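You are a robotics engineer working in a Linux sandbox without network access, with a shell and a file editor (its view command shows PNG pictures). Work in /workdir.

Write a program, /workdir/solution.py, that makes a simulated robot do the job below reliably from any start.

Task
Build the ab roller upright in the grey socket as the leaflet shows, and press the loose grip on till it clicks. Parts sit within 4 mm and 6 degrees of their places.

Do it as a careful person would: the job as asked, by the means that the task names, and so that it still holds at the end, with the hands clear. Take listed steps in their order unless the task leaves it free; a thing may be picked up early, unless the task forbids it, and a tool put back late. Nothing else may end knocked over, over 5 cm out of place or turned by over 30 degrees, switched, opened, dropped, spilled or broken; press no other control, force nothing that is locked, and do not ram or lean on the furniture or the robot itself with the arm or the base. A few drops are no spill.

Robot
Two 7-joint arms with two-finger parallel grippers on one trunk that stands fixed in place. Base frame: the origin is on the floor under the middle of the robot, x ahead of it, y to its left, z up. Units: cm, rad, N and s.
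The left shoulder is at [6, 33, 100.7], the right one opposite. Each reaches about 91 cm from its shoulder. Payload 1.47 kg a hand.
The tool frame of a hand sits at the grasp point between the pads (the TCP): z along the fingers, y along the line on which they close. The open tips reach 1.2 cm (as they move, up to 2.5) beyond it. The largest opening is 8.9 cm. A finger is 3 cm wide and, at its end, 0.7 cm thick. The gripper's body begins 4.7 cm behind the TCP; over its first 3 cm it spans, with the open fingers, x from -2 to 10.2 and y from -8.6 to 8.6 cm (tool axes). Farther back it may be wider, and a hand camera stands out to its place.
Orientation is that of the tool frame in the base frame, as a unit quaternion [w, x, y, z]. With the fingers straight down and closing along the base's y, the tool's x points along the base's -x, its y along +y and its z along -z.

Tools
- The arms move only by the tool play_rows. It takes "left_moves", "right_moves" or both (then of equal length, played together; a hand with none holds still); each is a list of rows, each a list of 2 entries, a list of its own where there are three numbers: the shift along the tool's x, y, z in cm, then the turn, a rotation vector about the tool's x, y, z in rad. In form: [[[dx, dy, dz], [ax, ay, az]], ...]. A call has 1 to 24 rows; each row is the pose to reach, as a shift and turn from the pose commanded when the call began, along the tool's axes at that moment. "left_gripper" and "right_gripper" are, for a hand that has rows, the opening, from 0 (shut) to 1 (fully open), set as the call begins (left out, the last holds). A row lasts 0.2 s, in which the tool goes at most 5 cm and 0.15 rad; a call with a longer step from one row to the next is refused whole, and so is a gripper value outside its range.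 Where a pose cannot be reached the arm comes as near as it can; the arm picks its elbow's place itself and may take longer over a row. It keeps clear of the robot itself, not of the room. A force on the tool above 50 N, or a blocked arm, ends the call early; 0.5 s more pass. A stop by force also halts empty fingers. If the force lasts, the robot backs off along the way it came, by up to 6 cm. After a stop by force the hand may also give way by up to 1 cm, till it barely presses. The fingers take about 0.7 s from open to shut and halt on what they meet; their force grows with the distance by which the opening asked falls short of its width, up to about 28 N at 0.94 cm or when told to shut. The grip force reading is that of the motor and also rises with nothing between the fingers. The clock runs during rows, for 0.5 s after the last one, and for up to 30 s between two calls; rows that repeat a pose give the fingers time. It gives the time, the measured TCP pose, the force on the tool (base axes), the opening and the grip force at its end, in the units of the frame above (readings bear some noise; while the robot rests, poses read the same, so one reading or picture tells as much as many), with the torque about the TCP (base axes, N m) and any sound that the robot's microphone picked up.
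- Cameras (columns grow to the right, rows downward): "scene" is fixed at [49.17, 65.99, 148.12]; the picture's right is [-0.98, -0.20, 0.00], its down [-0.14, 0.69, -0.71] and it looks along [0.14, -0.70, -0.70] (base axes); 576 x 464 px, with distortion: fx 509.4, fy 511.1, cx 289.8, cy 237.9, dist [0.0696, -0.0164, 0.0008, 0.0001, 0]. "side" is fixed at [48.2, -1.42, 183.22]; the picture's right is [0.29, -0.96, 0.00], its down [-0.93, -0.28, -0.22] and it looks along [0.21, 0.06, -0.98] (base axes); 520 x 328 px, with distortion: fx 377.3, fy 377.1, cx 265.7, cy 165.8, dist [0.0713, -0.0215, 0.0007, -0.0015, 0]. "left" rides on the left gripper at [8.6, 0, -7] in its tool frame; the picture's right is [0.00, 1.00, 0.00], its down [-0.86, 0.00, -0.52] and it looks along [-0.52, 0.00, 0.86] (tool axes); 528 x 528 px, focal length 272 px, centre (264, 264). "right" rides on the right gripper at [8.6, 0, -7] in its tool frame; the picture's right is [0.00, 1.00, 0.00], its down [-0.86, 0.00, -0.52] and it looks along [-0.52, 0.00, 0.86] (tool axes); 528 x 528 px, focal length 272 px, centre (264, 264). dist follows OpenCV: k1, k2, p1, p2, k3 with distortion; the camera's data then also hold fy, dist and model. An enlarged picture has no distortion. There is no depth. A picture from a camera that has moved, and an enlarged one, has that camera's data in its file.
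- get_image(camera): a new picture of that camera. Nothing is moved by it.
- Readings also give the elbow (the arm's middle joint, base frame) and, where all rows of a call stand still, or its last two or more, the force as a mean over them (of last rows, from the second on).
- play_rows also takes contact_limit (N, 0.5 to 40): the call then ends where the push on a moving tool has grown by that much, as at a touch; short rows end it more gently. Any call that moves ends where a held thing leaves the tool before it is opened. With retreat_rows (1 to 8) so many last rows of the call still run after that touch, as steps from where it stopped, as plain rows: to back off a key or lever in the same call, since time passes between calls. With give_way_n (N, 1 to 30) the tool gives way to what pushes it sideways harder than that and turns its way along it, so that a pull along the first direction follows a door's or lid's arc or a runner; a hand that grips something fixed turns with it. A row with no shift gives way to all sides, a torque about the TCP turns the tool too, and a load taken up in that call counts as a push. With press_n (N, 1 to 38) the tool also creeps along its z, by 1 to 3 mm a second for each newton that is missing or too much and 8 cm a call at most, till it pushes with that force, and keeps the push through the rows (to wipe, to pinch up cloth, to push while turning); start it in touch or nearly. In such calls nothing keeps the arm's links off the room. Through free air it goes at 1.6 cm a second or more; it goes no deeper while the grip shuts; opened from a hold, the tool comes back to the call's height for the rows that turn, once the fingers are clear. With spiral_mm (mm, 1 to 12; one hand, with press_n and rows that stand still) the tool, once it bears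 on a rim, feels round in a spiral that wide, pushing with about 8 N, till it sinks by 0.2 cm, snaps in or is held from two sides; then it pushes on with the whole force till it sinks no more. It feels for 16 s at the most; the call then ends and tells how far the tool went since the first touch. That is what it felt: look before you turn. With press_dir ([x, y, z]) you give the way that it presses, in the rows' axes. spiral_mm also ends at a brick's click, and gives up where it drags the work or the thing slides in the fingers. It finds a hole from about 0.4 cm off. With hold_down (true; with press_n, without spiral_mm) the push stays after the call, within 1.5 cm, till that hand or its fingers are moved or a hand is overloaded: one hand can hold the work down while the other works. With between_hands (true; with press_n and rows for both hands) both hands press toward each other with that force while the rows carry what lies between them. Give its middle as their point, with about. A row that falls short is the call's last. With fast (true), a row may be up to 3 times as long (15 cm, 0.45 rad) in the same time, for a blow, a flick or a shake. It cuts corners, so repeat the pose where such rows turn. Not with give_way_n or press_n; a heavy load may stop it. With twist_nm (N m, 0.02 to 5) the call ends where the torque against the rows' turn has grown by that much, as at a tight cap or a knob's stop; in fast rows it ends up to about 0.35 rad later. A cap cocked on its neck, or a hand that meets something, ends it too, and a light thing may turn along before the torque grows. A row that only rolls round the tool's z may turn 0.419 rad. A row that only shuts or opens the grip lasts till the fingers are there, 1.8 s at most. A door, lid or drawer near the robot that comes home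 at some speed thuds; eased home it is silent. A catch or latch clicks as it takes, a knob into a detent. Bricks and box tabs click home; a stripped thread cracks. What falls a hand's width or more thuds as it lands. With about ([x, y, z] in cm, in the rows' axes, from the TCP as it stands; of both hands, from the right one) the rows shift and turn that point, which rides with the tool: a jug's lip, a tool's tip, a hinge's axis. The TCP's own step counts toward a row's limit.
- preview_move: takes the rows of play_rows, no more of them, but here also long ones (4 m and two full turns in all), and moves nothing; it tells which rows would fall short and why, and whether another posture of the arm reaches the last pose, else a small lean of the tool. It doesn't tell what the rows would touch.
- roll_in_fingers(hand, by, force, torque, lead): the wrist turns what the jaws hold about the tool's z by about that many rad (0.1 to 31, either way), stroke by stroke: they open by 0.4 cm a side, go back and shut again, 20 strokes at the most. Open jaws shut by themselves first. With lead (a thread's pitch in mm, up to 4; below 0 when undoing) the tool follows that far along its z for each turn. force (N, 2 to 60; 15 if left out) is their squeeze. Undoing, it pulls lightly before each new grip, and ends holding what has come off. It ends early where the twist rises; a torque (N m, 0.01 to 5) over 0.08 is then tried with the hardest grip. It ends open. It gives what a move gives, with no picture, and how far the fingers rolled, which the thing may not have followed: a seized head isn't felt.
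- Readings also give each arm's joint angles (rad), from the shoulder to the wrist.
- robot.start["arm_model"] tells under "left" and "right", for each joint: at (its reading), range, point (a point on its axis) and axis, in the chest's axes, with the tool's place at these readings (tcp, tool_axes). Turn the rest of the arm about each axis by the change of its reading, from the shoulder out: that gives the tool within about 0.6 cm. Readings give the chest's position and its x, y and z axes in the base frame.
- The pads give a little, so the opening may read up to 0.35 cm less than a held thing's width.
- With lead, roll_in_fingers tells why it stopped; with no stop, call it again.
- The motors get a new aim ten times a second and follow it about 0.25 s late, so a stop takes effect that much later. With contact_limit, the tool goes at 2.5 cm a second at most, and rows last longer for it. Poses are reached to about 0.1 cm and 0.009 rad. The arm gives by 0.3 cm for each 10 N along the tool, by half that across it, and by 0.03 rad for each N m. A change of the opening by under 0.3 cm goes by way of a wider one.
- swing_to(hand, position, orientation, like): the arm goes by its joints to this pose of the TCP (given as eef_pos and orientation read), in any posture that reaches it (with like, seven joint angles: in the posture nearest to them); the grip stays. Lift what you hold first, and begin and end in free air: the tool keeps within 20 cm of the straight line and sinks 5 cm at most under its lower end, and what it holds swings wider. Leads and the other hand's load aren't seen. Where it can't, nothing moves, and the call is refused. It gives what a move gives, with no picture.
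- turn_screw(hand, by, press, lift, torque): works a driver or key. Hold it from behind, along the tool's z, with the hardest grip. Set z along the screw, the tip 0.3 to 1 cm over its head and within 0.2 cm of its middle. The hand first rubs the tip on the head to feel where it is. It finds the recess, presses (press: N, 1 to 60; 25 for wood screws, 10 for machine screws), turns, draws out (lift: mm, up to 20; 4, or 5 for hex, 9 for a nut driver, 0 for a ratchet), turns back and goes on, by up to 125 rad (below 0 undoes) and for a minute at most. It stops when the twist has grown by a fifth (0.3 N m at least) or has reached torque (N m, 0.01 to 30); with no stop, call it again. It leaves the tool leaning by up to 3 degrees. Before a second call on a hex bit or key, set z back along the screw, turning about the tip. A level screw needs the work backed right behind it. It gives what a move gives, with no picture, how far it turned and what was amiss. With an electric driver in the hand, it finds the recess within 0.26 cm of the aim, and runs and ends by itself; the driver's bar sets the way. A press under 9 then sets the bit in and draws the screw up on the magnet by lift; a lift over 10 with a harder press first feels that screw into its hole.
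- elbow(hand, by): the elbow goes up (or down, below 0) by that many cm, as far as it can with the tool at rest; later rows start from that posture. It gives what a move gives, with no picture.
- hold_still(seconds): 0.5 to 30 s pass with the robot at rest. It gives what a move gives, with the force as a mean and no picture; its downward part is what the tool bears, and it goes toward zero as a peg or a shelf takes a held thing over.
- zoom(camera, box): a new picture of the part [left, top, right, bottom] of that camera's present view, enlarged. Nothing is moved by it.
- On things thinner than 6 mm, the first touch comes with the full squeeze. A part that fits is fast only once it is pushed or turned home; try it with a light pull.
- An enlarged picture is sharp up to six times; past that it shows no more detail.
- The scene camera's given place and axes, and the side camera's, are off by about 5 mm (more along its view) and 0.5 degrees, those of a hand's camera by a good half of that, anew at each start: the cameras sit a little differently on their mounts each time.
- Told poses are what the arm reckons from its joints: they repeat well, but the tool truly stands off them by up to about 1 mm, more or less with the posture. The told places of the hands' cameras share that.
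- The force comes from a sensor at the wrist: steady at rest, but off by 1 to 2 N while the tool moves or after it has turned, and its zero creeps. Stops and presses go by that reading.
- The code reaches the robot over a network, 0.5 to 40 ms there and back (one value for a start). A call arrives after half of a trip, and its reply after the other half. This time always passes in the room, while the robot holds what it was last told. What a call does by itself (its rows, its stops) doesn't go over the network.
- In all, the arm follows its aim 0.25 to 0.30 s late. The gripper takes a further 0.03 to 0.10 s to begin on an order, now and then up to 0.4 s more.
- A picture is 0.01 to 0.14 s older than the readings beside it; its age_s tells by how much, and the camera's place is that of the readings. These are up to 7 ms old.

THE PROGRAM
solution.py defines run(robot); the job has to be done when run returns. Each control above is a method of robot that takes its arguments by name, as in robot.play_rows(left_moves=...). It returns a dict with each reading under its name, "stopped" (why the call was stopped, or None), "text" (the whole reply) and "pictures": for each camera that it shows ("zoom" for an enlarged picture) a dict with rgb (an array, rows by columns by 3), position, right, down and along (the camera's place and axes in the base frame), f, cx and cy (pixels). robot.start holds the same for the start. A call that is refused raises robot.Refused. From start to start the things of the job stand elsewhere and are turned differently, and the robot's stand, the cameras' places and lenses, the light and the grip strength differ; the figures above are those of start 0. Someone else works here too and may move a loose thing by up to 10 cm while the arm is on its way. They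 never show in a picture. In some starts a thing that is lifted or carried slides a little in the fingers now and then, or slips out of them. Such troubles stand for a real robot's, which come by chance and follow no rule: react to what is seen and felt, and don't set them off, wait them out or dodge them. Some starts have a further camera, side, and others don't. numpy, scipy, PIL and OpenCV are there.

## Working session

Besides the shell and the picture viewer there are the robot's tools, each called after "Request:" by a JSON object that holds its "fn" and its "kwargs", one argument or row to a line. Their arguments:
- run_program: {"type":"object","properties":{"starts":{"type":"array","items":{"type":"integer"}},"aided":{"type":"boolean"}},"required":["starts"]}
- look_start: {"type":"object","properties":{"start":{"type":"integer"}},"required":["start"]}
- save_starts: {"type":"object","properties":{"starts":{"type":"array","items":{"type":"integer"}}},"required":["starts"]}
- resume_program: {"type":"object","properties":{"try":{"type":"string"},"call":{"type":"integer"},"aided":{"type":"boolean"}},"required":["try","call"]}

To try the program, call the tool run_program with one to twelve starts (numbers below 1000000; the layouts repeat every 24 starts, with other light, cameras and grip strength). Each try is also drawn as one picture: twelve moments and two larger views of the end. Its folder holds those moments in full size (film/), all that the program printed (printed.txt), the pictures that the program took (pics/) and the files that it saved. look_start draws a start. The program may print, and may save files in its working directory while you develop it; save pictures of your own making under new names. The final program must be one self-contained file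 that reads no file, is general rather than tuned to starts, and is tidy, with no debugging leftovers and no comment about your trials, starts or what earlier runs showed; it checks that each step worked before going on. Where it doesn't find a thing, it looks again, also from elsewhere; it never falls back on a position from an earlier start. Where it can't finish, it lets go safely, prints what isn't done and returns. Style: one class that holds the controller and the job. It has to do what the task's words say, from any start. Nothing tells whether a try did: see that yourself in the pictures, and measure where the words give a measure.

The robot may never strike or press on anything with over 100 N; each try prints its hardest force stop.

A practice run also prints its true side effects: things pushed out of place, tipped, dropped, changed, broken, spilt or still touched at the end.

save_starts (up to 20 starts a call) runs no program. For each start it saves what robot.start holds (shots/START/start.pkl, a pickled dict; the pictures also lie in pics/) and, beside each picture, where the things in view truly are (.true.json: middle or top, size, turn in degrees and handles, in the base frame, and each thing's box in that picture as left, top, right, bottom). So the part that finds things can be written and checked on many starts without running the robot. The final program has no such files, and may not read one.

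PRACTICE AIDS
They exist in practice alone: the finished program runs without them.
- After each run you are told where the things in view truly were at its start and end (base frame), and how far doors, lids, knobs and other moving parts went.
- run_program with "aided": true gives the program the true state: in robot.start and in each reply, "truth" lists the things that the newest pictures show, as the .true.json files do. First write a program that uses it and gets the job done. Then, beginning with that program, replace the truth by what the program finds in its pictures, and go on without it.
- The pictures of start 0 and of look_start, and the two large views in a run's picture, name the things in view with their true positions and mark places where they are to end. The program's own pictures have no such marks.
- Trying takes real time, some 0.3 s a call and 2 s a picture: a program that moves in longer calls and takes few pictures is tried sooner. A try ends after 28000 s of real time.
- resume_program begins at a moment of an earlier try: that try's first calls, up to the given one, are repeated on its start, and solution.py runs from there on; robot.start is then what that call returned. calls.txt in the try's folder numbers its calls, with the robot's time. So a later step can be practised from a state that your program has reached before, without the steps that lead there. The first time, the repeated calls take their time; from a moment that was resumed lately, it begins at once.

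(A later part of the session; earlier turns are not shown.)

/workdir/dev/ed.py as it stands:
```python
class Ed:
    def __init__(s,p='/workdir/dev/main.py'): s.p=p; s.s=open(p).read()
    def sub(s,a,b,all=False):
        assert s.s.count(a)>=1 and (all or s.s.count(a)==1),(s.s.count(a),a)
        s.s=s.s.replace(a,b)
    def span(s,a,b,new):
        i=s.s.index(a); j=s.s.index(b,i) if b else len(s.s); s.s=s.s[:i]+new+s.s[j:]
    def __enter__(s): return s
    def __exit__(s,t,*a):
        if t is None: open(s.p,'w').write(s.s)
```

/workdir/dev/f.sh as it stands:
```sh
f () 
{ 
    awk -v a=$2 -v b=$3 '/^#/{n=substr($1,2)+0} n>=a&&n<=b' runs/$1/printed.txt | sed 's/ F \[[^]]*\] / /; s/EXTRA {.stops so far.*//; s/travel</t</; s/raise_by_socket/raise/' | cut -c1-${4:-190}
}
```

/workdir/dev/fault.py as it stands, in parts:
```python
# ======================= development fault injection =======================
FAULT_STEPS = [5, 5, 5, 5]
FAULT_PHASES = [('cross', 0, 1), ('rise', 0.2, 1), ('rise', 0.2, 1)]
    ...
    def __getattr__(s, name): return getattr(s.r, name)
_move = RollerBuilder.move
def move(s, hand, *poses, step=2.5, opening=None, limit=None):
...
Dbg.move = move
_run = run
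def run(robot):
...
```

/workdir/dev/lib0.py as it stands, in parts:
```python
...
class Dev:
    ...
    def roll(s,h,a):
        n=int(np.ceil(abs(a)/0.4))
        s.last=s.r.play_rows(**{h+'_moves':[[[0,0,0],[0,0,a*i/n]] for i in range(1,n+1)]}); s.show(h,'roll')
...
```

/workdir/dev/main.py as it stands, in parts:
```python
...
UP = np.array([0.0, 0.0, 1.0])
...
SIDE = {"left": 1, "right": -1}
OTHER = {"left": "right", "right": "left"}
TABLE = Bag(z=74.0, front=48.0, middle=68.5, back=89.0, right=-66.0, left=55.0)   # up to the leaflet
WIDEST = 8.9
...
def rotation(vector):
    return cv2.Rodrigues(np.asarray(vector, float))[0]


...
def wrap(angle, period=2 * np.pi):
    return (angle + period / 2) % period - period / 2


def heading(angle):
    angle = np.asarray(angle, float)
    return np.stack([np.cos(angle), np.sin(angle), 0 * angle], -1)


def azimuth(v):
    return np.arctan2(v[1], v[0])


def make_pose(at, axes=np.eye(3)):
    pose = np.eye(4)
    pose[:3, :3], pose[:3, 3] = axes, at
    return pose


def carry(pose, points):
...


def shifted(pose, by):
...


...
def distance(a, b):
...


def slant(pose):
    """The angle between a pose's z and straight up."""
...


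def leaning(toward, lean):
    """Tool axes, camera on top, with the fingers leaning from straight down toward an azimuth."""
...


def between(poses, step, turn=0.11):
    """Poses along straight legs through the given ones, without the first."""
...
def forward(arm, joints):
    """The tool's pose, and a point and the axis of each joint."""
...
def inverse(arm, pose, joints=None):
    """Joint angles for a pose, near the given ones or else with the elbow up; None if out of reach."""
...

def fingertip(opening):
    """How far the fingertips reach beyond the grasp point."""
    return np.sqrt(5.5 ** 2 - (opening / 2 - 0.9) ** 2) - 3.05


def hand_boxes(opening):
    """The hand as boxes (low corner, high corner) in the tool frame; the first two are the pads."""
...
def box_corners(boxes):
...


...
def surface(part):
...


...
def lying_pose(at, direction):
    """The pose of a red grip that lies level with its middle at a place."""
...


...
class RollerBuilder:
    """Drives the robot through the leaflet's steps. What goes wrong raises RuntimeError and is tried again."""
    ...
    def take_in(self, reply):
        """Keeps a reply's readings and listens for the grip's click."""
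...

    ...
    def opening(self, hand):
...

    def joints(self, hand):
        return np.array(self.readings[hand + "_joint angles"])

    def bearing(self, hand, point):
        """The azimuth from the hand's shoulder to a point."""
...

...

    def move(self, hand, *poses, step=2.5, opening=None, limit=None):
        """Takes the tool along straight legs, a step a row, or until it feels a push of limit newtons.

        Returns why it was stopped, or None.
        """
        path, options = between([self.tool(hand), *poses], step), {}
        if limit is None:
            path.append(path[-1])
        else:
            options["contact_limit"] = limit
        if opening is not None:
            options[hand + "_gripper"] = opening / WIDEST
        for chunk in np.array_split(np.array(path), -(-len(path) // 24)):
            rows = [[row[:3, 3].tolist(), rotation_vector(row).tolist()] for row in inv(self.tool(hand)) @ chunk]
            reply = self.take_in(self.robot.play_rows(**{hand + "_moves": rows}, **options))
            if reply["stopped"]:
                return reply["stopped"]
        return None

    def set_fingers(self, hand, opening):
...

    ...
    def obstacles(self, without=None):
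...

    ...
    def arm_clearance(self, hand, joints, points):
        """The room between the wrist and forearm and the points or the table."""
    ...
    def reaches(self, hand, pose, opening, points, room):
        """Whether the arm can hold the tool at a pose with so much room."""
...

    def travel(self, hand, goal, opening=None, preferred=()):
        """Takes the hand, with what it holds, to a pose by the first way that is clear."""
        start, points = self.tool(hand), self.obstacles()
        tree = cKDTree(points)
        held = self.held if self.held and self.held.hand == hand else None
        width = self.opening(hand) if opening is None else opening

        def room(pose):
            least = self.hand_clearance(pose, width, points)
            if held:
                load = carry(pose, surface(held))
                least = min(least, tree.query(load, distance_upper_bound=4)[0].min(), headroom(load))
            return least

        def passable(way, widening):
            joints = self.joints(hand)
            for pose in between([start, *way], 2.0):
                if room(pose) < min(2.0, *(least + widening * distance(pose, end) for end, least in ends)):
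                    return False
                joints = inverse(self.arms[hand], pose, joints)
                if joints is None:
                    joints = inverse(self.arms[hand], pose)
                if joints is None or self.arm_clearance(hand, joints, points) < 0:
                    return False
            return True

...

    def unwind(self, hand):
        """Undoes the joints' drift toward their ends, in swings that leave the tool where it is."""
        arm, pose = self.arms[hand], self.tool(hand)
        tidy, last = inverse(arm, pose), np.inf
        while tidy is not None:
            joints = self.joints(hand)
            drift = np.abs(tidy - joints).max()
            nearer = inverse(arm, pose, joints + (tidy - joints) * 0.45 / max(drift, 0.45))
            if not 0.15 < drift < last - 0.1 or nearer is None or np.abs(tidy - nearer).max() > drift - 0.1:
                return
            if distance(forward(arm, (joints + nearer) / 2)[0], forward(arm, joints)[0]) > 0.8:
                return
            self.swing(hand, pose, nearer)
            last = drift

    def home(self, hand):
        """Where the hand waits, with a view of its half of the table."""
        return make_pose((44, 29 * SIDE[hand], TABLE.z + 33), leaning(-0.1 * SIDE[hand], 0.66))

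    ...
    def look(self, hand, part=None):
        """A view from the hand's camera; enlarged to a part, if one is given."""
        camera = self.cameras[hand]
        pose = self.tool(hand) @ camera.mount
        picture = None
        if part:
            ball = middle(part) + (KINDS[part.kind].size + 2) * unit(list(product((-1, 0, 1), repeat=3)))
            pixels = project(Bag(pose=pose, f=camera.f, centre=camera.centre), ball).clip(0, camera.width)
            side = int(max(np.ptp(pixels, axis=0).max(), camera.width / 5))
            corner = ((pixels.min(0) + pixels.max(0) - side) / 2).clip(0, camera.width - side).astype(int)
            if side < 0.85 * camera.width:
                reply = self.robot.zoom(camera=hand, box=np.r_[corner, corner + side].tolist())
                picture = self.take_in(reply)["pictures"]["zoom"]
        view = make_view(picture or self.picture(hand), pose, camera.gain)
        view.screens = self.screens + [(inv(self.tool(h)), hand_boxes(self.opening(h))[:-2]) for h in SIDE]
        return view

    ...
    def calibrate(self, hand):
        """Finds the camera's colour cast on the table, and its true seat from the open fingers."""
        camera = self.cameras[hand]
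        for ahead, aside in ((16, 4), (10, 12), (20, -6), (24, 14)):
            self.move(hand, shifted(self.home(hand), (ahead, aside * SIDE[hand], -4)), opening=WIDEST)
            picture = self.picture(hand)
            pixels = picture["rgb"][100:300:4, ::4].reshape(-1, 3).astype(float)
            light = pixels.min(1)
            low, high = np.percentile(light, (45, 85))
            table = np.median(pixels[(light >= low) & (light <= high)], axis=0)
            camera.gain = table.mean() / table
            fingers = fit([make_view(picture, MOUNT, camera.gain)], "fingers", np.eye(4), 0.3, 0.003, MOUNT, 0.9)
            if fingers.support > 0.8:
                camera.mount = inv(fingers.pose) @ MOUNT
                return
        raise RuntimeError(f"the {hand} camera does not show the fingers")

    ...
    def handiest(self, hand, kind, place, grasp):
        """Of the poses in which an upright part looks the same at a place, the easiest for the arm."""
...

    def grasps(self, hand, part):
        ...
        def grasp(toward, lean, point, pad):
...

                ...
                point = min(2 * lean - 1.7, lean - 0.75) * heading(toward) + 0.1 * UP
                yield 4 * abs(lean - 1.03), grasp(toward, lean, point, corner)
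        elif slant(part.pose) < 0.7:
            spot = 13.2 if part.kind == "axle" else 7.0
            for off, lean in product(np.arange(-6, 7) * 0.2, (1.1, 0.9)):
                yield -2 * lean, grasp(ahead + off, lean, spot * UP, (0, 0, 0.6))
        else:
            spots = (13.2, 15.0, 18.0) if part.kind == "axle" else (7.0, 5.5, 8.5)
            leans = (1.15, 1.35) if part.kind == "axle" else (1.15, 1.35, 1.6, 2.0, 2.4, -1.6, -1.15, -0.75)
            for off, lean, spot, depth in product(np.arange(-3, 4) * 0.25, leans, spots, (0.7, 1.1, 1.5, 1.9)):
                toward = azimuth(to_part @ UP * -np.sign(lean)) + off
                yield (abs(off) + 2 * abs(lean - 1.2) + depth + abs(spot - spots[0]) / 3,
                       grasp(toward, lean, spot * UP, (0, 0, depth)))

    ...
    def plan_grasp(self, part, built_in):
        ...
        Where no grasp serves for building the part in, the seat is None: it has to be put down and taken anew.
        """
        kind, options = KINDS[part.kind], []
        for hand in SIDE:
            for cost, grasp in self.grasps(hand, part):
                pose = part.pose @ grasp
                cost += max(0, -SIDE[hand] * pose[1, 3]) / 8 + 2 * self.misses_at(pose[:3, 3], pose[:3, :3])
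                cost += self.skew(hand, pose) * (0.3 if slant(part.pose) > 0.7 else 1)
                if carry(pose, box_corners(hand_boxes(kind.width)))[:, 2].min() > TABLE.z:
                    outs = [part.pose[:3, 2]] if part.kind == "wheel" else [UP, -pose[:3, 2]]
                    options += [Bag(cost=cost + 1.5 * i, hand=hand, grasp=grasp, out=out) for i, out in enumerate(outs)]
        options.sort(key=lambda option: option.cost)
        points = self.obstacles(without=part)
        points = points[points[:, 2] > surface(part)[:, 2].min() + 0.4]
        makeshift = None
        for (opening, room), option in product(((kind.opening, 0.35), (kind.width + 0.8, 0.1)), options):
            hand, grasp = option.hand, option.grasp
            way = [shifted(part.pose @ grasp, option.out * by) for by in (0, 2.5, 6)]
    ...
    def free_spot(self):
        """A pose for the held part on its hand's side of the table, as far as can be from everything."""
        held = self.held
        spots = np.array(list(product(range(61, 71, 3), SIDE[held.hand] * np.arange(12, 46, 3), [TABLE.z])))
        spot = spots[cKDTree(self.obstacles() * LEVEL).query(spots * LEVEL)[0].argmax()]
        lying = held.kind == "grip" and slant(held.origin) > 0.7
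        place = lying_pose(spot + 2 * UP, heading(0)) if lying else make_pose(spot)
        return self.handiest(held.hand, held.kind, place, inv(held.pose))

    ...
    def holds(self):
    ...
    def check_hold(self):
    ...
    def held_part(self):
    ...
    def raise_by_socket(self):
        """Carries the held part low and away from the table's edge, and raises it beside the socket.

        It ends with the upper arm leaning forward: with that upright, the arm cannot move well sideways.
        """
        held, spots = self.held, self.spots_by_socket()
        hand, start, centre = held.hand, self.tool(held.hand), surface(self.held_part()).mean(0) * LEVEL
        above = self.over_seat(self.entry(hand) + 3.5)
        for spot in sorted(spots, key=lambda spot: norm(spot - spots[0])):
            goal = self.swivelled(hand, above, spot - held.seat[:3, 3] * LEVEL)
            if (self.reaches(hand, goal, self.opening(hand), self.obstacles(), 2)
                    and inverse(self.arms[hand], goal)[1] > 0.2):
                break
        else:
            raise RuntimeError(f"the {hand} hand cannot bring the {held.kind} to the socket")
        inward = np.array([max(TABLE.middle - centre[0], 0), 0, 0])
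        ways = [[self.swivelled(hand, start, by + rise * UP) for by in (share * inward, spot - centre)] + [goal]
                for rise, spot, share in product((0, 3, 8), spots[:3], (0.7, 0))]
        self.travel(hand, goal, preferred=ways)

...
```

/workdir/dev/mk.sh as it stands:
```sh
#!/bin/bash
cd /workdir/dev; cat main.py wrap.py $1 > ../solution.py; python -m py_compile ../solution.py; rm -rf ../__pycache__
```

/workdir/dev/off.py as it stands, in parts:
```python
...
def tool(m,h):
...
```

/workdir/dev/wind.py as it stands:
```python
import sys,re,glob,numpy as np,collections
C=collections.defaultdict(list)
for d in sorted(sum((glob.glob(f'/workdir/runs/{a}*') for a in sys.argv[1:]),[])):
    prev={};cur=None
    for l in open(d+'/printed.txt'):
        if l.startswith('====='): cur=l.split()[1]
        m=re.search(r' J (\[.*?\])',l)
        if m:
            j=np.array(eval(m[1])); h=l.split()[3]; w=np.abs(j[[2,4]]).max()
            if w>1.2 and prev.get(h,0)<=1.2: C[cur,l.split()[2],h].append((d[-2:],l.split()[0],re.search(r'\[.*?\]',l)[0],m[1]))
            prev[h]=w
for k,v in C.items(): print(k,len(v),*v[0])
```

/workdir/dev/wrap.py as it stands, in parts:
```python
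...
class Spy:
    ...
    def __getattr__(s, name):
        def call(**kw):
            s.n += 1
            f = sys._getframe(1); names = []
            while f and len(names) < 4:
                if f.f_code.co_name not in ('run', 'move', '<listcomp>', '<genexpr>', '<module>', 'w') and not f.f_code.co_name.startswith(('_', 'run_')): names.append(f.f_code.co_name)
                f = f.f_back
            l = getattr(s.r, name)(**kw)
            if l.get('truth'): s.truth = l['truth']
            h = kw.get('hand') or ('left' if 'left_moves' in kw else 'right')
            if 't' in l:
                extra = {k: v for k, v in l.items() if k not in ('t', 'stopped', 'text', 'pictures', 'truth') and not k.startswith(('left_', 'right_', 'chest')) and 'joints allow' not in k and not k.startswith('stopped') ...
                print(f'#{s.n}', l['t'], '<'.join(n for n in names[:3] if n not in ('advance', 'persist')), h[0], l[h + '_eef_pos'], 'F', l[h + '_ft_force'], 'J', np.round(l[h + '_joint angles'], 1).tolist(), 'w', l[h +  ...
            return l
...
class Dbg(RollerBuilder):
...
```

```bash
cd /workdir; cat > /tmp/e.py <<'E'
from ed import Ed
with Ed() as e:
    e.sub('''def fingertip(opening):''','''def plan_swings(arm, start, goal, joints):
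    """Short swings (pose, joint angles) along a straight leg that comes near the arm's dead point.

    There the upper arm is upright and the wrist straight, and rows would wind the joints up.
    Returns no swings for any other leg, and None if they would stray from the line.
    """
    poses = between([start, goal], 7.0, 0.25)
    postures = [joints] + [inverse(arm, pose) for pose in poses]
    if any(posture is None for posture in postures):
        return []
    swings = np.linspace(postures[:-1], postures[1:], 3, axis=1)
    if np.hypot(swings[..., 1] / 0.25, (swings[..., 5] + 0.15) / 0.6).min() > 1:
        return []
    for swing in swings:
        a, half, b = (forward(arm, posture)[0] for posture in swing)
        if distance(half, (a + b) / 2) > 0.8:
            return None
    return list(zip(poses, postures[1:]))


def fingertip(opening):''')
    e.sub('''    def move(self, hand, *poses''','''    def squared(self, hand, pose):
        """A pose of the tool, turned into the upright plane through its arm."""
        toward = self.bearing(hand, pose[:3, 3])
        return make_pose(pose[:3, 3], leaning(toward, np.arctan2(pose[:3, 2] @ heading(toward), -pose[2, 2])))

    def move(self, hand, *poses''')
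    e.span('''    def travel(self, hand, goal''','''        def room(pose)''','''    def find_way(self, hand, goal, width, preferred):
        """The first way to a pose that is clear for the arm, the hand and what it holds."""
        arm, start, points = self.arms[hand], self.tool(hand), self.obstacles()
        tree = cKDTree(points)

''')
    e.sub('''            if held:
                load = carry(pose, surface(held))''','''            if self.laden(hand):
                load = carry(pose, surface(self.held))''')
    e.span('''                joints = inverse(self.arms[hand], pose, joints)
                if joints is None:''','''    def unwind''','''                joints = inverse(arm, pose, joints)
                if joints is None:
                    joints = inverse(arm, pose)
                if joints is None or self.arm_clearance(hand, joints, points) < 0:
                    return False
            return True

        def squared_at_dead_point(way):
            poses = []
            for a, b in zip([start, *way], way):
                if plan_swings(arm, a, b, inverse(arm, a)) is None:
                    poses += [self.squared(hand, a), self.squared(hand, b)]
                poses.append(b)
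            return poses

        ends = [(end, room(end) - 0.2) for end in (start, goal)]
        ways = [*preferred, [goal]]
        for z in max(start[2, 3], goal[2, 3]) + np.array([0, 4, 8, 14, 22]):
            over_start, over_goal = (shifted(pose, UP * (z - pose[2, 3])) for pose in (start, goal))
            ways += [[over_start, goal], [over_goal, goal], [over_start, over_goal, goal]]
        ways += [[shifted(start, UP * a), self.home(hand), shifted(goal, UP * b), goal]
                 for a, b in product((0, 8, 16), repeat=2)]
        for shape, widening, way in product((squared_at_dead_point, list), (0.15, 0), ways):
            way = shape(way)
            if passable(way, widening):
                return way
        raise RuntimeError(f"the {hand} hand has no clear way")

    def travel(self, hand, goal, opening=None, preferred=()):
        """Takes the hand, with what it holds, to a pose by a clear way."""
        way = self.find_way(hand, goal, opening or self.opening(hand), preferred)
        if opening and abs(opening - self.opening(hand)) > 0.2:
            self.set_fingers(hand, opening)
        for pose in way:
            if pose is goal or norm(self.tool(hand) - pose) > 0.2:
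                self.unwind(hand)
                stopped = self.go_straight(hand, pose)
                if self.laden(hand):
                    self.check_hold()
                if stopped or distance(self.tool(hand), pose) > 1.5:
                    raise RuntimeError(f"the {hand} hand did not arrive ({stopped or 'it fell short'})")
        self.unwind(hand)

    def go_straight(self, hand, goal):
        """Goes one leg through free air. Returns why it was stopped, or None."""
        swings = plan_swings(self.arms[hand], self.tool(hand), goal, self.joints(hand))
        if swings:
            return next(filter(None, (self.swing(hand, *swing) for swing in swings)), None)
        return self.move(hand, goal, step=2.0 if self.laden(hand) else 3.0)

    def swing(self, hand, pose, joints):
        x, y, z, w = Rotation.from_matrix(pose[:3, :3]).as_quat().tolist()
        reply = self.robot.swing_to(hand=hand, position=pose[:3, 3].tolist(), orientation=[w, x, y, z],
                                    like=joints.tolist())
        return self.take_in(reply)["stopped"]

''')
    e.sub('''    def joints(self, hand):''','''    def laden(self, hand):
        return self.held is not None and self.held.hand == hand

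    def joints(self, hand):''')
    e.sub('''        """Carries the held part low and away from the table's edge, and raises it beside the socket.

        It ends with the upper arm leaning forward: with that upright, the arm cannot move well sideways.
        """''','''        """Carries the held part low and away from the table's edge, and raises it beside the socket."""''')
    e.sub('''            if (self.reaches(hand, goal, self.opening(hand), self.obstacles(), 2)
                    and inverse(self.arms[hand], goal)[1] > 0.2):
''','''            if self.reaches(hand, goal, self.opening(hand), self.obstacles(), 2):
''')
    e.sub('middle=68.5','middle=70.0')
    e.sub('''(1.15, 1.35, 1.6, 2.0, 2.4, -1.6, -1.15, -0.75)
''','''(1.15, 1.35, 1.6, 2.0, 2.4, -0.75, -1.15, -1.6, -2.0)
            onto = to_part @ -UP if slant(part.pose) < 2.4 else heading(ahead)
''')
    e.sub('''                toward = azimuth(to_part @ UP * -np.sign(lean)) + off
                yield (abs(off) + 2 * abs(lean - 1.2) + depth + abs(spot - spots[0]) / 3,
                       grasp(toward, lean, spot * UP, (0, 0, depth)))''','''                yield (abs(off) + 2 * abs(lean - 1.2) + depth + abs(spot - spots[0]) / 3,
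                       grasp(azimuth(onto * lean) + off, lean, spot * UP, (0, 0, depth)))''')
    e.sub('''        lying = held.kind == "grip" and slant(held.origin) > 0.7
        place = lying_pose(spot + 2 * UP, heading(0)) if lying else make_pose(spot)
        return self.handiest(held.hand, held.kind, place, inv(held.pose))''','''        place, grasp = make_pose(spot), inv(held.pose)
        if held.kind == "grip" and slant(held.origin) > 0.7:
            place = lying_pose(spot + 2 * UP, heading(0)) @ make_pose(0, rotation(-UP * azimuth(grasp[:3, 2])))
        return self.handiest(held.hand, held.kind, place, grasp)''')
    e.sub('''                if carry(pose, box_corners(hand_boxes(kind.width)))[:, 2].min() > TABLE.z:
''','''                if pose[2, 0] > -0.5 and carry(pose, box_corners(hand_boxes(kind.width)))[:, 2].min() > TABLE.z:
''')
    e.sub('''    def move(self, hand, *poses, step=2.5, opening=None, limit=None):''','''    def move(self, hand, *poses, step=2.5, limit=None):''')
    e.sub('''        if opening is not None:
            options[hand + "_gripper"] = opening / WIDEST
''','')
    e.sub('''        for ahead, aside in ((16, 4), (10, 12), (20, -6), (24, 14)):
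            self.move(hand, shifted(self.home(hand), (ahead, aside * SIDE[hand], -4)), opening=WIDEST)''','''        for ahead, aside in ((16, 4), (10, 12), (20, -6), (24, 14)):
            self.travel(hand, shifted(self.home(hand), (ahead, aside * SIDE[hand], -4)), WIDEST)''')
with Ed('/workdir/dev/fault.py') as e:
    e.span('_move = RollerBuilder.move','_run = run','''_go = RollerBuilder.go_straight
def go_straight(s, hand, goal):
    who = None; n = len(s.stack)
    if s.bringer: who = 'cross'
    elif goal[2, 3] > s.tool(hand)[2, 3] + 10: who = 'rise'
    FAULTY.todo = [t for t in FAULTY.todo if t[0] >= n]
    if s.held and s.held.hand == hand and FAULTY.todo and FAULTY.todo[0][:2] == (n, who):
        path = between([s.tool(hand), goal], 1)
        stopped = _go(s, hand, path[int(FAULTY.todo.pop(0)[2] * len(path))])
        if stopped: return stopped
        print('!! FAULT', s.held.kind, 'at', s.held_part().pose[:3, 3].round(1))
        s.set_fingers(hand, s.opening(hand) + 1.2); s.set_fingers(hand, 0)
        return 'stopped in row 1: injected'
    return _go(s, hand, goal)
Dbg.go_straight = go_straight
''')
    e.sub('[5, 5, 5, 5]','[1, 2, 3, 4, 5, 5]')
with Ed('/workdir/dev/wrap.py') as e:
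    e.sub("('run', 'move', ","('run', 'move', 'go_straight', ")
E
export PYTHONPATH=dev:$PYTHONPATH; python -B /tmp/e.py; dev/mk.sh fault.py; cat > /tmp/a.py <<'E'
from off import *
m=pickle.load(open('/workdir/runs/021_start56/meta.pkl','rb'))[298]
start=pickle.load(open('/workdir/shots/56/start.pkl','rb'))
b=RollerBuilder(Bag(start=start,Refused=KeyError))
b.stack=m['stack']; b.fixtures=m['fixtures']; b.sockets=m['sockets']; b.loose=m['loose']
h='right'; arm=b.arms[h]; H=b.home(h)
b.readings[h+'_eef_pos']=H[:3,3]; q=Rotation.from_matrix(H[:3,:3]).as_quat(); b.readings[h+'_orientation']=np.roll(q,1); b.readings[h+'_joint angles']=inverse(arm,H)
way=b.find_way(h,tool(m,h),6,())
for a,c in zip([H]+way,way):
    s=plan_swings(arm,a,c,inverse(arm,a)); print(c[:3,3],inverse(arm,c), s if not s else np.array([j for _,j in s]))
E
python -B /tmp/a.py
```

```text
[ 74.73 -18.22 107.  ] [-0.    0.33  0.1   1.69  1.35  0.63 -1.71] [[ 0.18 -0.59 -0.05  2.61  0.19  0.39 -0.26]
 [ 0.29 -0.35 -0.13  2.45  0.6   0.27 -0.73]
 [ 0.21 -0.12 -0.04  2.21  1.1   0.35 -1.28]
 [ 0.09  0.1   0.03  1.96  1.31  0.49 -1.57]
 [-0.    0.33  0.1   1.69  1.35  0.63 -1.71]]
[ 74.73 -18.22  88.41] [-0.84  1.17  1.15  1.89 -0.21 -0.07 -1.04] []
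```

Request:
{"fn": "run_program", "kwargs": {
  "starts": [59,60,61,62],
  "aided": true
}}

```text
start 59: the program ran to its end; ended at 768 s after 518 calls; force stops 0; side effects: none; picture: runs/022_start59/film.png
truly, at the start (base frame, cm): roller axle middle [54.4, 22.3, 77.5], turned -7.0 degrees; spacer ring middle [58.4, -19.6, 74.5], turned -91.0 degrees; roller wheel middle [73.7, 17.6, 75.5], turned -162.0 degrees; roller wheel middle [72.5, -24.2, 75.5], turned -16.0 degrees; spacer ring middle [52.9, -30.5, 74.5], turned -39.0 degrees; roller grip middle [69.9, -39.3, 79.2], turned -108.0 degrees; axle rest middle [54.7, 24.3, 75.7], turned -97.0 degrees
truly, at the end (base frame, cm): roller axle middle [71.0, -6.1, 88.5], turned -40.0 degrees; spacer ring middle [70.9, -6.2, 86.5], turned -100.0 degrees; roller wheel middle [71.0, -6.2, 91.0], turned -179.0 degrees; roller wheel middle [70.1, -10.4, 85.1], turned -28.0 degrees; spacer ring middle [52.9, -30.5, 74.5], turned -39.0 degrees; roller grip middle [69.9, -39.3, 79.2], turned -108.0 degrees; axle rest middle [54.6, 24.3, 75.7], turned -96.0 degrees
                                                                                                                                                                                                                                                                                                                                                                                                                                                                                                                                                                                                                                                                                                                                                                                                                                                                                                                                                                                                                                                                                                                                                                                                                                                                    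                                                                                                                                                                                                                                                                                                                                                                                                                                                                                                                                                                                                                                                                                                                                                                                                                                                                                                                                                                                                                                                                                                                                                                                                                                                                                                                            end

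start 60: the program ran to its end; ended at 733 s after 506 calls; force stops 0; side effects: roller wheel was dropped, not set down; roller wheel was dropped, not set down; picture: runs/022_start60/film.png
truly, at the start (base frame, cm): roller axle middle [57.5, 10.3, 77.5], turned -2.0 degrees; spacer ring middle [54.5, -18.7, 74.5], turned -90.0 degrees; roller wheel middle [74.4, 22.7, 75.5], turned -147.0 degrees; roller wheel middle [78.1, -31.1, 75.5], turned -30.0 degrees; spacer ring middle [58.5, -32.2, 74.5], turned -21.0 degrees; roller grip middle [58.3, -44.5, 79.2], turned -79.0 degrees; axle rest middle [57.6, 12.3, 75.7], turned -92.0 degrees
truly, at the end (base frame, cm): roller axle middle [71.0, -6.1, 88.5], turned -23.0 degrees; spacer ring middle [93.1, -6.4, 75.9], turned -158.0 degrees; roller wheel middle [71.0, -6.0, 91.5], turned -162.0 degrees; roller wheel middle [71.0, -6.0, 88.5], turned -89.0 degrees; spacer ring middle [71.0, -6.0, 86.5], turned 7.0 degrees; roller grip middle [58.3, -44.5, 79.2], turned -79.0 degrees; axle rest middle [57.5, 12.3, 75.7], turned -92.0 degrees
                                                                                                                                                                                                                                                                                                                                                                                                                                                                                                                                                                                                                                                                                                                                                                                                                                                                                                                                                                                                                                                                                                                                                                                                                                                                                                       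                                                                                                                                                                                                                                                                                                                                                                                                                                                                                                                                                                                                                                                                                                                                                                                                                                                                                                                                                                                                                                                                                                                                                                                                                                                                                         end

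start 61: the program ran to its end; ended at 706 s after 490 calls; force stops 0; side effects: none; picture: runs/022_start61/film.png
truly, at the start (base frame, cm): roller axle middle [57.0, 9.7, 77.5], turned -14.0 degrees; spacer ring middle [53.2, -20.4, 74.5], turned -69.0 degrees; roller wheel middle [76.2, 22.8, 75.5], turned -165.0 degrees; roller wheel middle [75.6, -24.2, 75.5], turned -47.0 degrees; spacer ring middle [58.5, -32.8, 74.5], turned -39.0 degrees; roller grip middle [70.4, -46.1, 79.2], turned -87.0 degrees; axle rest middle [57.6, 11.7, 75.7], turned -104.0 degrees
truly, at the end (base frame, cm): roller axle middle [71.0, -6.0, 88.5], turned -25.0 degrees; spacer ring middle [71.0, -6.0, 86.5], turned -49.0 degrees; roller wheel middle [71.0, -6.0, 91.5], turned -162.0 degrees; roller wheel middle [71.0, -6.0, 88.5], turned -90.0 degrees; spacer ring middle [71.0, -6.0, 93.5], turned 56.0 degrees; roller grip middle [71.0, -6.0, 99.3], turned -119.0 degrees; axle rest middle [57.6, 11.7, 75.7], turned -104.0 degrees
                                                                                                                                                                                                                                                                                                                                                                                                                                                                                                                                                                                                                                                                                                                                                                                                                                                                                                                                                                                                                                                                                                                                                                                                                                                                                                                                                                               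                                                                                                                                                                                                                                                                                                                                                                                                                                                                                                                                                                                                                                                                                                                                                                                                                                                                                                                                                                                                                                                                                                                                                                                                                 end

start 62: the program ran to its end; ended at 700 s after 492 calls; force stops 0; side effects: roller wheel was dropped, not set down; roller wheel was dropped, not set down; picture: runs/022_start62/film.png
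truly, at the start (base frame, cm): roller axle middle [57.1, 12.3, 77.5], turned -14.0 degrees; spacer ring middle [57.2, -10.6, 74.5], turned -32.0 degrees; roller wheel middle [74.9, 23.0, 75.5], turned -176.0 degrees; roller wheel middle [73.3, -25.4, 75.5], turned -60.0 degrees; spacer ring middle [57.1, -21.1, 74.5], turned -73.0 degrees; roller grip middle [67.8, -46.5, 79.2], turned -98.0 degrees; axle rest middle [57.6, 14.3, 75.7], turned -104.0 degrees
truly, at the end (base frame, cm): roller axle middle [71.0, -6.0, 88.5], turned -27.0 degrees; spacer ring middle [71.0, -6.0, 86.5], turned -36.0 degrees; roller wheel middle [71.0, -6.1, 91.5], turned -161.0 degrees; roller wheel middle [71.0, -6.0, 88.5], turned -19.0 degrees; spacer ring middle [71.0, -6.0, 93.5], turned -59.0 degrees; roller grip middle [71.0, -6.0, 99.3], turned -145.0 degrees; axle rest middle [57.7, 14.3, 75.7], turned -104.0 degrees
                                                                                                                                                                                                                                                                                                                                                                                                                                                                                                                                                                                                                                                                                                                                                                                                                                                                                                                                                                                                                                                                                                                                                                                                                                                                                                                                                                                                                                                                                                                         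                                                                                                                                                                                                                                                                                                                                                                                                                                                                                                                                                                                                                                                                                                                                                                                                                                                                                                                                                                                                                                                                       end
```

```bash
cd /workdir; python dev/sum.py 022; python dev/wind.py 022 | cut -c1-200
```

```text
022_start59 | !! FAULT ring at [ 61.8 -13.7 107.1] | !! FAULT wheel at [ 70.7  -9.9 105.1] | !! measure the wheel cannot be made out | #240 wheel thread STOP in row 9 (left) c | #242 wheel slid [ 0.4 -0.1 -1.1] tilt 12 in thread | #243 wheel slid [-0.2  0.1  0.9] tilt 4 in lower | !! measure the wheel cannot be made out | Trouble: no loose wheel is to be seen where a hand can take it. | Trouble: no loose wheel is to be seen where a hand can take it. | Not done: wheel, wheel, ring, grip not built in.
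      max|j3,j5,j7| [0.5 0.5 1.2] unwinds 21 []
022_start60 | T:ring is no longer where it was. | !! FAULT ring at [ 69.6 -18.1  87.7] | !! plan [ 69.1 -18.3  75.9] the ring lies where no hand can take it | !! FAULT wheel at [ 77.9 -27.7  88.5] | !! FAULT wheel at [71.2 17.3 88.7] | !! FAULT ring at [ 67.6 -21.6  90.9] | !! measure the ring cannot be made out | Trouble: no loose ring is to be seen where a hand can take it. | Trouble: no loose ring is to be seen where a hand can take it. | !! measure the ring cannot be made out | Not done: ring, grip not built in.
      max|j3,j5,j7| [1.3 1.  3. ] unwinds 23 [('1.0', '[1]'), ('0.5', '[1, 0]')]
022_start61 | #74 axle thread STOP in row 11 (left) | !! FAULT ring at [ 64.4 -16.1  99.3] | !! FAULT wheel at [ 71.7 -23.7  85.8] | !! FAULT wheel at [74.  17.2 97.3] | !! FAULT ring at [ 69.8 -14.4 105. ] | !! FAULT grip at [ 71.3 -22.9 103.2] | !! FAULT grip at [ 73.8 -32.   97.1] | Done
      max|j3,j5,j7| [0.7 0.7 1.9] unwinds 27 [('0.5', '[0]'), ('0.0', '[0, 0]'), ('0.5', '[0, 0]')]
022_start62 | !! FAULT ring at [ 63.1 -15.   87.6] | T:wheel is no longer where it was. | !! FAULT wheel at [ 70.8 -24.5  91.6] | !! FAULT wheel at [ 72.6   8.7 105.1] | !! FAULT ring at [ 68.8 -23.1  96.4] | !! FAULT grip at [ 68.8 -22.9  95.4] | !! FAULT grip at [ 68.8 -22.9  91.1] | Done
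      max|j3,j5,j7| [2.3 1.9 2.5] unwinds 23 [('-1.0', '[-1]'), ('-1.0', '[-1]'), ('0.0', '[-1, 1]')]
('ring', 'let_go<free_hand', 'r') 1 60 #365 [65.71, -22.81, 98.57] [1.5, 0.4, -1.3, 2.2, -0.2, 0.2, 2.3]
('grip', 'travel<raise_by_socket<bring', 'r') 1 62 #460 [66.79, -23.55, 110.5] [-0.8, 1.7, 2.0, 2.2, 0.2, -1.3, -2.0]
```

```bash
cd /workdir; . dev/f.sh; f 022_start62 452 472 170;  f 022_start60 354 368 170; f 022_start61 56 78 170
```

```text
#452 631.4 swing<t<take r [61.34, -18.53, 84.0] J [-0.5, 0.4, 0.7, 2.3, 0.1, -0.0, -1.8] w 6.01 0.1   
#453 632.7 swing<t<take r [62.52, -18.2, 83.72] J [-0.2, 0.4, 0.5, 2.2, 0.5, 0.1, -2.3] w 6.01 0.0   
#454 633.6 swing<t<take r [63.66, -17.91, 83.34] J [-0.0, 0.4, 0.3, 2.1, 0.4, 0.2, -2.5] w 6.01 0.1   
   fit take grip pic 455 [ 64.58 -17.6   75.84] z [-35.6   44.75  -3.67] yaw -52 sup 1.00 err [0.08 0.1  0.04] tilt 94 yaw -154.0
#456 637.1 take r [63.69, -17.93, 77.62] J [-0.1, 0.6, 0.4, 2.1, 0.4, 0.0, -2.5] w 6.01 0.2   
#457 638.7 set_fingers<take r [63.63, -17.98, 77.55] J [-0.1, 0.6, 0.4, 2.1, 0.4, 0.0, -2.5] w 2.93 27.8   
#458 640.4 take r [63.72, -17.86, 82.54] J [-0.1, 0.4, 0.3, 2.1, 0.4, 0.2, -2.4] w 2.93 27.6 IN [-0.3 -0.1  1.9] tilt 93  
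#459 642.7 t<raise<bring r [67.72, -23.06, 82.48] J [-0.1, 0.5, 0.3, 2.0, 0.4, 0.2, -2.4] w 2.93 27.5 IN [-0.3 -0.1  1.9] tilt 93  
#460 647.6 t<raise<bring r [66.79, -23.55, 110.5] J [-0.8, 1.7, 2.0, 2.2, 0.2, -1.3, -2.0] w 2.93 28.0 IN [-0.3  0.   1.9] tilt 1  
#461 649.0 swing<t<aim_camera l [46.04, 23.05, 108.76] J [0.2, -0.7, 0.0, 2.7, -0.0, 0.5, 0.1] w 8.89 0.1 IN [-0.3  0.   1.9] tilt 1  
#462 650.1 swing<t<aim_camera l [48.21, 17.03, 110.42] J [0.3, -0.6, 0.0, 2.6, -0.1, 0.3, 0.1] w 8.89 0.0 IN [-0.3 -0.   1.9] tilt 1  
#463 651.0 swing<t<aim_camera l [50.43, 11.13, 112.31] J [0.4, -0.5, 0.1, 2.5, -0.0, 0.1, 0.1] w 8.89 0.0 IN [-0.3  0.   1.9] tilt 1  
#464 652.0 swing<t<aim_camera l [52.56, 5.15, 113.99] J [0.4, -0.3, 0.2, 2.4, -0.1, -0.0, 0.2] w 8.89 0.0 IN [-0.2  0.   1.9] tilt 1  
#465 653.1 swing<t<aim_camera l [54.79, -0.78, 115.76] J [0.3, -0.2, 0.2, 2.3, -0.1, -0.2, 0.1] w 8.89 0.0 IN [-0.3 -0.   1.9] tilt 1  
#466 654.2 swing<t<aim_camera l [56.97, -6.78, 117.5] J [0.4, 0.0, 0.2, 2.1, -0.0, -0.3, -0.0] w 8.89 0.0 IN [-0.3 -0.   1.9] tilt 1  
#467 655.2 swing<unwind<travel l [56.93, -6.84, 117.48] J [0.4, 0.0, 0.2, 2.1, 0.0, -0.3, -0.0] w 8.89 0.1 IN [-0.3  0.   1.9] tilt 1  
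   fit see_held grip pic 468 [ 68.63 -23.32 110.28] z [-0.44 -0.23 57.3 ] yaw 37 sup 1.00 err [-0.07 -0.02  0.08] tilt 1 yaw -159.0
#469 656.5 swing<unwind<travel l [56.93, -6.84, 117.48] J [0.4, 0.0, 0.2, 2.1, 0.0, -0.3, -0.0] w 8.89 0.1 IN [-0.3  0.   1.9] tilt 1  
#470 657.7 swing<t<aim_camera l [58.54, -1.81, 114.88] J [0.4, 0.0, 0.2, 2.2, 0.0, -0.4, -0.0] w 8.89 0.0 IN [-0.3  0.1  1.9] tilt 1  
#471 658.6 swing<t<aim_camera l [60.19, 3.35, 112.28] J [0.4, 0.0, 0.1, 2.3, -0.0, -0.4, 0.0] w 8.89 0.0 IN [-0.3  0.   1.9] tilt 1  
#472 660.4 swing<t<aim_camera l [61.74, 8.37, 109.75] J [0.3, 0.0, 0.1, 2.4, -0.0, -0.5, 0.0] w 8.89 0.2 IN [-0.3 -0.   1.9] tilt 1  
#355 510.4 take r [67.2, -18.55, 77.05] J [0.6, 0.7, -0.3, 2.0, 0.7, 0.0, 2.7] w 5.17 0.0   
#356 512.2 set_fingers<take r [67.19, -18.56, 77.06] J [0.6, 0.7, -0.3, 2.0, 0.7, 0.0, 2.7] w 3.72 26.4   
#357 514.0 take r [67.21, -18.66, 81.84] J [0.7, 0.6, -0.4, 2.0, 0.6, 0.1, 2.8] w 3.72 27.1 IN [-1.  -0.1  2. ] tilt 90  
#358 517.4 swing<unwind<travel r [67.22, -18.68, 81.85] J [0.6, 0.5, -0.3, 2.0, 0.4, 0.1, 2.9] w 3.72 26.9 IN [-1.  -0.1  2. ] tilt 90  
#359 518.8 t<raise<bring r [64.25, -22.47, 81.86] J [0.7, 0.5, -0.4, 2.2, 0.6, 0.0, 2.8] w 3.72 26.8 IN [-1.1 -0.1  2.1] tilt 90  
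#360 519.9 swing<unwind<travel r [64.25, -22.5, 81.85] J [0.6, 0.4, -0.3, 2.2, 0.4, 0.0, 3.0] w 3.72 27.2 IN [-1.1 -0.1  2.1] tilt 90  
#361 523.2 t<raise<bring r [65.67, -22.8, 92.55] J [1.3, 0.5, -1.1, 2.2, -0.1, 0.0, 2.3] w 3.72 26.9 IN [-1.1 -0.   2. ] tilt 68  
!! FAULT ring at [ 67.6 -21.6  90.9]
#362 524.7 set_fingers<t<raise r [65.67, -22.79, 92.55] J [1.3, 0.5, -1.1, 2.2, -0.1, 0.0, 2.3] w 4.92 0.1 IN [-17.7   3.2   4.9] tilt 0  EXTRA {'heard': 'thud'}
#363 526.5 set_fingers<t<raise r [65.67, -22.79, 92.55] J [1.3, 0.5, -1.1, 2.2, -0.1, 0.0, 2.3] w 0.0 21.3 IN [-17.7   3.2   4.9] tilt 0  
Trouble: the ring is not in the fingers.
===== ring 4
#364 528.3 set_fingers<let_go<free_hand r [65.67, -22.79, 92.55] J [1.3, 0.5, -1.1, 2.2, -0.1, 0.0, 2.3] w 5.21 0.1 IN [-17.7   3.2   4.9] tilt 0  
#365 530.2 let_go<free_hand r [65.71, -22.81, 98.57] J [1.5, 0.4, -1.3, 2.2, -0.2, 0.2, 2.3] w 5.21 0.0   
#366 531.9 swing<unwind<travel r [65.77, -22.83, 98.61] J [1.2, 0.2, -1.1, 2.1, -0.7, 0.2, 2.7] w 5.21 0.1   
#367 533.1 swing<unwind<travel r [65.74, -22.8, 98.56] J [0.8, 0.1, -0.6, 2.1, -0.9, 0.3, 2.8] w 5.21 0.0   
#368 534.4 swing<unwind<travel r [65.73, -22.78, 98.61] J [0.4, 0.1, -0.2, 2.1, -1.0, 0.4, 2.9] w 5.24 0.0   
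#56 65.0 take l [56.99, 9.45, 77.96] J [0.6, 0.7, -0.0, 1.7, -0.5, 1.0, -0.9] w 4.99 0.0   
#57 66.7 set_fingers<take l [56.99, 9.45, 77.96] J [0.6, 0.7, -0.0, 1.7, -0.5, 1.0, -0.9] w 1.56 27.7   
#58 68.7 take l [56.98, 9.36, 83.09] J [0.6, 0.6, -0.0, 1.7, -0.4, 1.1, -1.0] w 1.56 27.5 IN [-0.   0.   0.5] tilt 90  
#59 71.3 t<raise<bring l [65.74, 9.36, 83.02] J [0.5, 0.9, -0.0, 1.2, -0.4, 1.3, -1.1] w 1.56 28.3 IN [-0.  -0.   0.6] tilt 90  
#60 72.9 t<raise<bring l [67.26, 3.55, 83.05] J [0.6, 1.1, -0.0, 0.8, -0.4, 1.4, -1.2] w 1.56 27.5 IN [-0.   0.   0.5] tilt 90  
#61 77.5 t<raise<bring l [68.95, 6.33, 97.4] J [0.1, 0.5, 0.4, 2.1, 0.3, -0.6, -0.4] w 1.56 28.1 IN [-0.1  0.1  0.5] tilt 1  
#62 78.8 swing<unwind<travel l [68.93, 6.34, 97.41] J [0.4, 0.4, 0.0, 2.1, 0.1, -0.6, -0.0] w 1.56 27.8 IN [-0.1  0.1  0.5] tilt 1  
#63 80.1 swing<t<aim_camera r [47.51, -24.53, 104.25] J [0.2, -0.7, 0.0, 2.8, 0.0, 0.2, 0.0] w 8.88 0.0 IN [-0.1  0.1  0.5] tilt 1  
#64 82.1 swing<t<aim_camera r [50.9, -20.22, 101.54] J [0.2, -0.4, 0.1, 2.8, 0.0, -0.2, 0.0] w 8.88 0.1 IN [-0.1  0.1  0.5] tilt 1  
#65 83.3 swing<t<aim_camera r [54.29, -15.95, 98.91] J [0.3, -0.1, 0.1, 2.7, 0.1, -0.6, -0.0] w 8.88 0.1 IN [-0.1  0.1  0.5] tilt 1  
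#66 84.6 swing<t<aim_camera r [57.69, -11.62, 96.18] J [0.4, 0.3, 0.0, 2.6, 0.0, -0.9, -0.0] w 8.88 0.0 IN [-0.1  0.1  0.6] tilt 1  
   fit see_held axle pic 67 [69.45  6.2  97.  ] z [-0.36 -0.07 57.3 ] yaw -22 sup 1.00 err [ 0.15  0.1  -0.1 ] tilt 1 yaw -19.0
#68 86.6 t<aim_camera<watch r [61.39, -21.24, 88.22] J [0.3, 0.5, -0.1, 2.5, -0.0, -1.0, 0.0] w 8.88 0.0 IN [-0.1  0.1  0.5] tilt 1  
#69 88.9 t<bring l [70.62, -5.72, 97.42] J [0.6, 0.6, 0.0, 1.8, 0.1, -0.4, -0.1] w 1.56 28.0 IN [-0.1  0.1  0.6] tilt 0  
   fit see_held axle pic 70 [71.05 -5.96 97.01] z [-0.25 -0.09 57.3 ] yaw -30 sup 0.99 err [ 0.05  0.14 -0.09] tilt 0 yaw -27.0
#71 90.6 thread l [70.56, -5.61, 94.74] J [0.5, 0.7, 0.0, 1.8, 0.1, -0.5, -0.1] w 1.56 28.1 IN [-0.1  0.1  0.5] tilt 0  
   fit see_held axle pic 72 [71.03 -5.88 94.29] z [-0.1  -0.04 57.3 ] yaw -30 sup 1.00 err [ 0.13  0.02 -0.11] tilt 0 yaw -27.0
#73 91.7 thread l [70.58, -5.7, 94.51] J [0.5, 0.7, 0.0, 1.8, 0.1, -0.5, -0.1] w 1.56 27.9 IN [-0.1  0.1  0.5] tilt 0  
#74 94.3 thread l [70.6, -5.71, 93.22] J [0.5, 0.7, 0.0, 1.8, 0.1, -0.5, -0.1] w 1.56 28.0 IN [-0.1  0.1  0.6] tilt 0 STOP in row 11 (left hand): touch; the  
#75 99.7 ease_down<thread l [70.59, -5.72, 92.5] J [0.5, 0.7, 0.0, 1.8, 0.1, -0.5, -0.1] w 1.56 28.0 IN [-0.2  0.1  0.5] tilt 0  
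#76 101.8 thread l [70.55, -5.74, 91.36] J [0.5, 0.8, 0.0, 1.8, 0.1, -0.5, -0.1] w 1.56 27.8 IN [-0.1  0.1  0.6] tilt 0  
#77 103.5 lower l [70.63, -5.65, 89.54] J [0.5, 0.8, 0.0, 1.8, 0.1, -0.6, -0.1] w 1.56 27.7 IN [-0.1  0.1  0.6] tilt 0  
#78 104.7 lower l [70.62, -5.66, 89.36] J [0.5, 0.8, 0.0, 1.8, 0.1, -0.6, -0.1] w 1.56 27.8 IN [-0.1  0.1  0.6] tilt 0 STOP in row 3 (left hand): touch; the c 
```

```bash
cd /workdir; cat > /tmp/e.py <<'E'
from ed import Ed
with Ed() as e:
    e.span('''def plan_swings''','''def fingertip''','''def next_posture(arm, pose, joints):
    """Joint angles for a pose close by, with the elbow as far up as a swing that keeps to the line can bring it."""
    tidy = inverse(arm, pose)
    for share in () if tidy is None else (1, 0.5, 0.25, 0):
        posture = inverse(arm, pose, joints + share * (tidy - joints))
        if posture is not None:
            start, half, end = (forward(arm, angles)[0] for angles in np.linspace(joints, posture, 3))
            if distance(half, (start + end) / 2) < 0.8 and np.abs(posture - joints).max() < 0.8:
                return posture
    return None


def plan_swings(arm, way, joints):
    """Short swings (pose, joint angles) along straight legs, or None if the arm cannot follow them."""
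    swings = []
    for pose in between(way, 7.0, 0.25):
        joints = next_posture(arm, pose, joints)
        if joints is None:
            return None
        swings.append((pose, joints))
    return swings


def suits_rows(postures):
    """Rows wind the joints up where the wrist turns far, or is straight while the upper arm is upright."""
    postures = np.linspace(postures[:-1], postures[1:], 3).reshape(-1, 7)
    return (np.ptp(postures[:, 2::2], axis=0).max() < 0.7
            and np.hypot(postures[:, 1] / 0.25, (postures[:, 5] + 0.15) / 0.6).min() > 1)


''')
    e.span('''        def passable(way, widening):''','''    def travel(self''','''        def passable(way, widening, drift):
            if any(room(pose) < min(2.0, *(least + widening * distance(pose, end) for end, least in ends))
                   for pose in between(way, 2.0)):
                return False
            swings = plan_swings(arm, way, self.joints(hand))
            return (swings and np.abs(swings[-1][1] - inverse(arm, goal)).max() < drift
                    and all(self.arm_clearance(hand, joints, points) > 0 for _, joints in swings))

        ends = [(end, room(end) - 0.2) for end in (start, goal)]
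        ways, detours = [*preferred, [goal]], []
        for z in max(start[2, 3], goal[2, 3]) + np.array([0, 4, 8, 14, 22]):
            a, b = (shifted(pose, UP * (z - pose[2, 3])) for pose in (start, goal))
            ways += [[a, goal], [b, goal], [a, b, goal], [a, self.squared(hand, a), self.squared(hand, b), b, goal]]
        for rises in product((0, 8, 16), repeat=2):
            a, b = (shifted(pose, UP * rise) for pose, rise in zip((start, goal), rises))
            ways.append([a, self.home(hand), b, goal])
            detours.append([a, self.squared(hand, a), self.home(hand), self.squared(hand, b), b, goal])
        for drift, widening, way in product((0.5, np.inf), (0.15, 0), ways + detours):
            if passable([start, *way], widening, drift):
                return way
        raise RuntimeError(f"the {hand} hand has no clear way")

''')
    e.span('''        swings = plan_swings(self.arms[hand], self.tool(hand), goal''','''    def swing(self''','''        swings = plan_swings(self.arms[hand], [self.tool(hand), goal], self.joints(hand))
        if not swings or suits_rows([self.joints(hand), *(joints for _, joints in swings)]):
            return self.move(hand, goal, step=2.0 if self.laden(hand) else 3.0)
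        return next(filter(None, (self.swing(hand, *swing) for swing in swings)), None)

''')
    e.span('''        arm, pose = self.arms[hand], self.tool(hand)
        tidy, last''','''    def home(self''','''        pose = self.tool(hand)
        for _ in range(8):
            joints = self.joints(hand)
            better = next_posture(self.arms[hand], pose, joints)
            if better is None or np.abs(better - joints).max() < 0.25:
                return
            if self.swing(hand, pose, better) or np.abs(self.joints(hand) - joints).max() < 0.1:
                return

''')
with Ed('/workdir/dev/fault.py') as e:
    e.sub('[1, 2, 3, 4, 5, 5]','[1, 4, 5, 5, 5]')
E
export PYTHONPATH=dev:$PYTHONPATH; python -B /tmp/e.py; dev/mk.sh fault.py; python dev/sum.py 01 02 | grep -o "[a-z]* SLIP at [^]]*]" | awk '{print $1,$4,$5,$6}' | tail -42 | tr '\n' ' '
```

```text
Traceback (most recent call last):
  File "/workdir/dev/sum.py", line 12, in <module>
    if 'left the' in l: out.append(f"{l.split()[0]} {cur} SLIP at {l[l.index('['):l.index(']')+1]}")
                                                                     ~~~~~~~^^^^^
ValueError: substring not found
```

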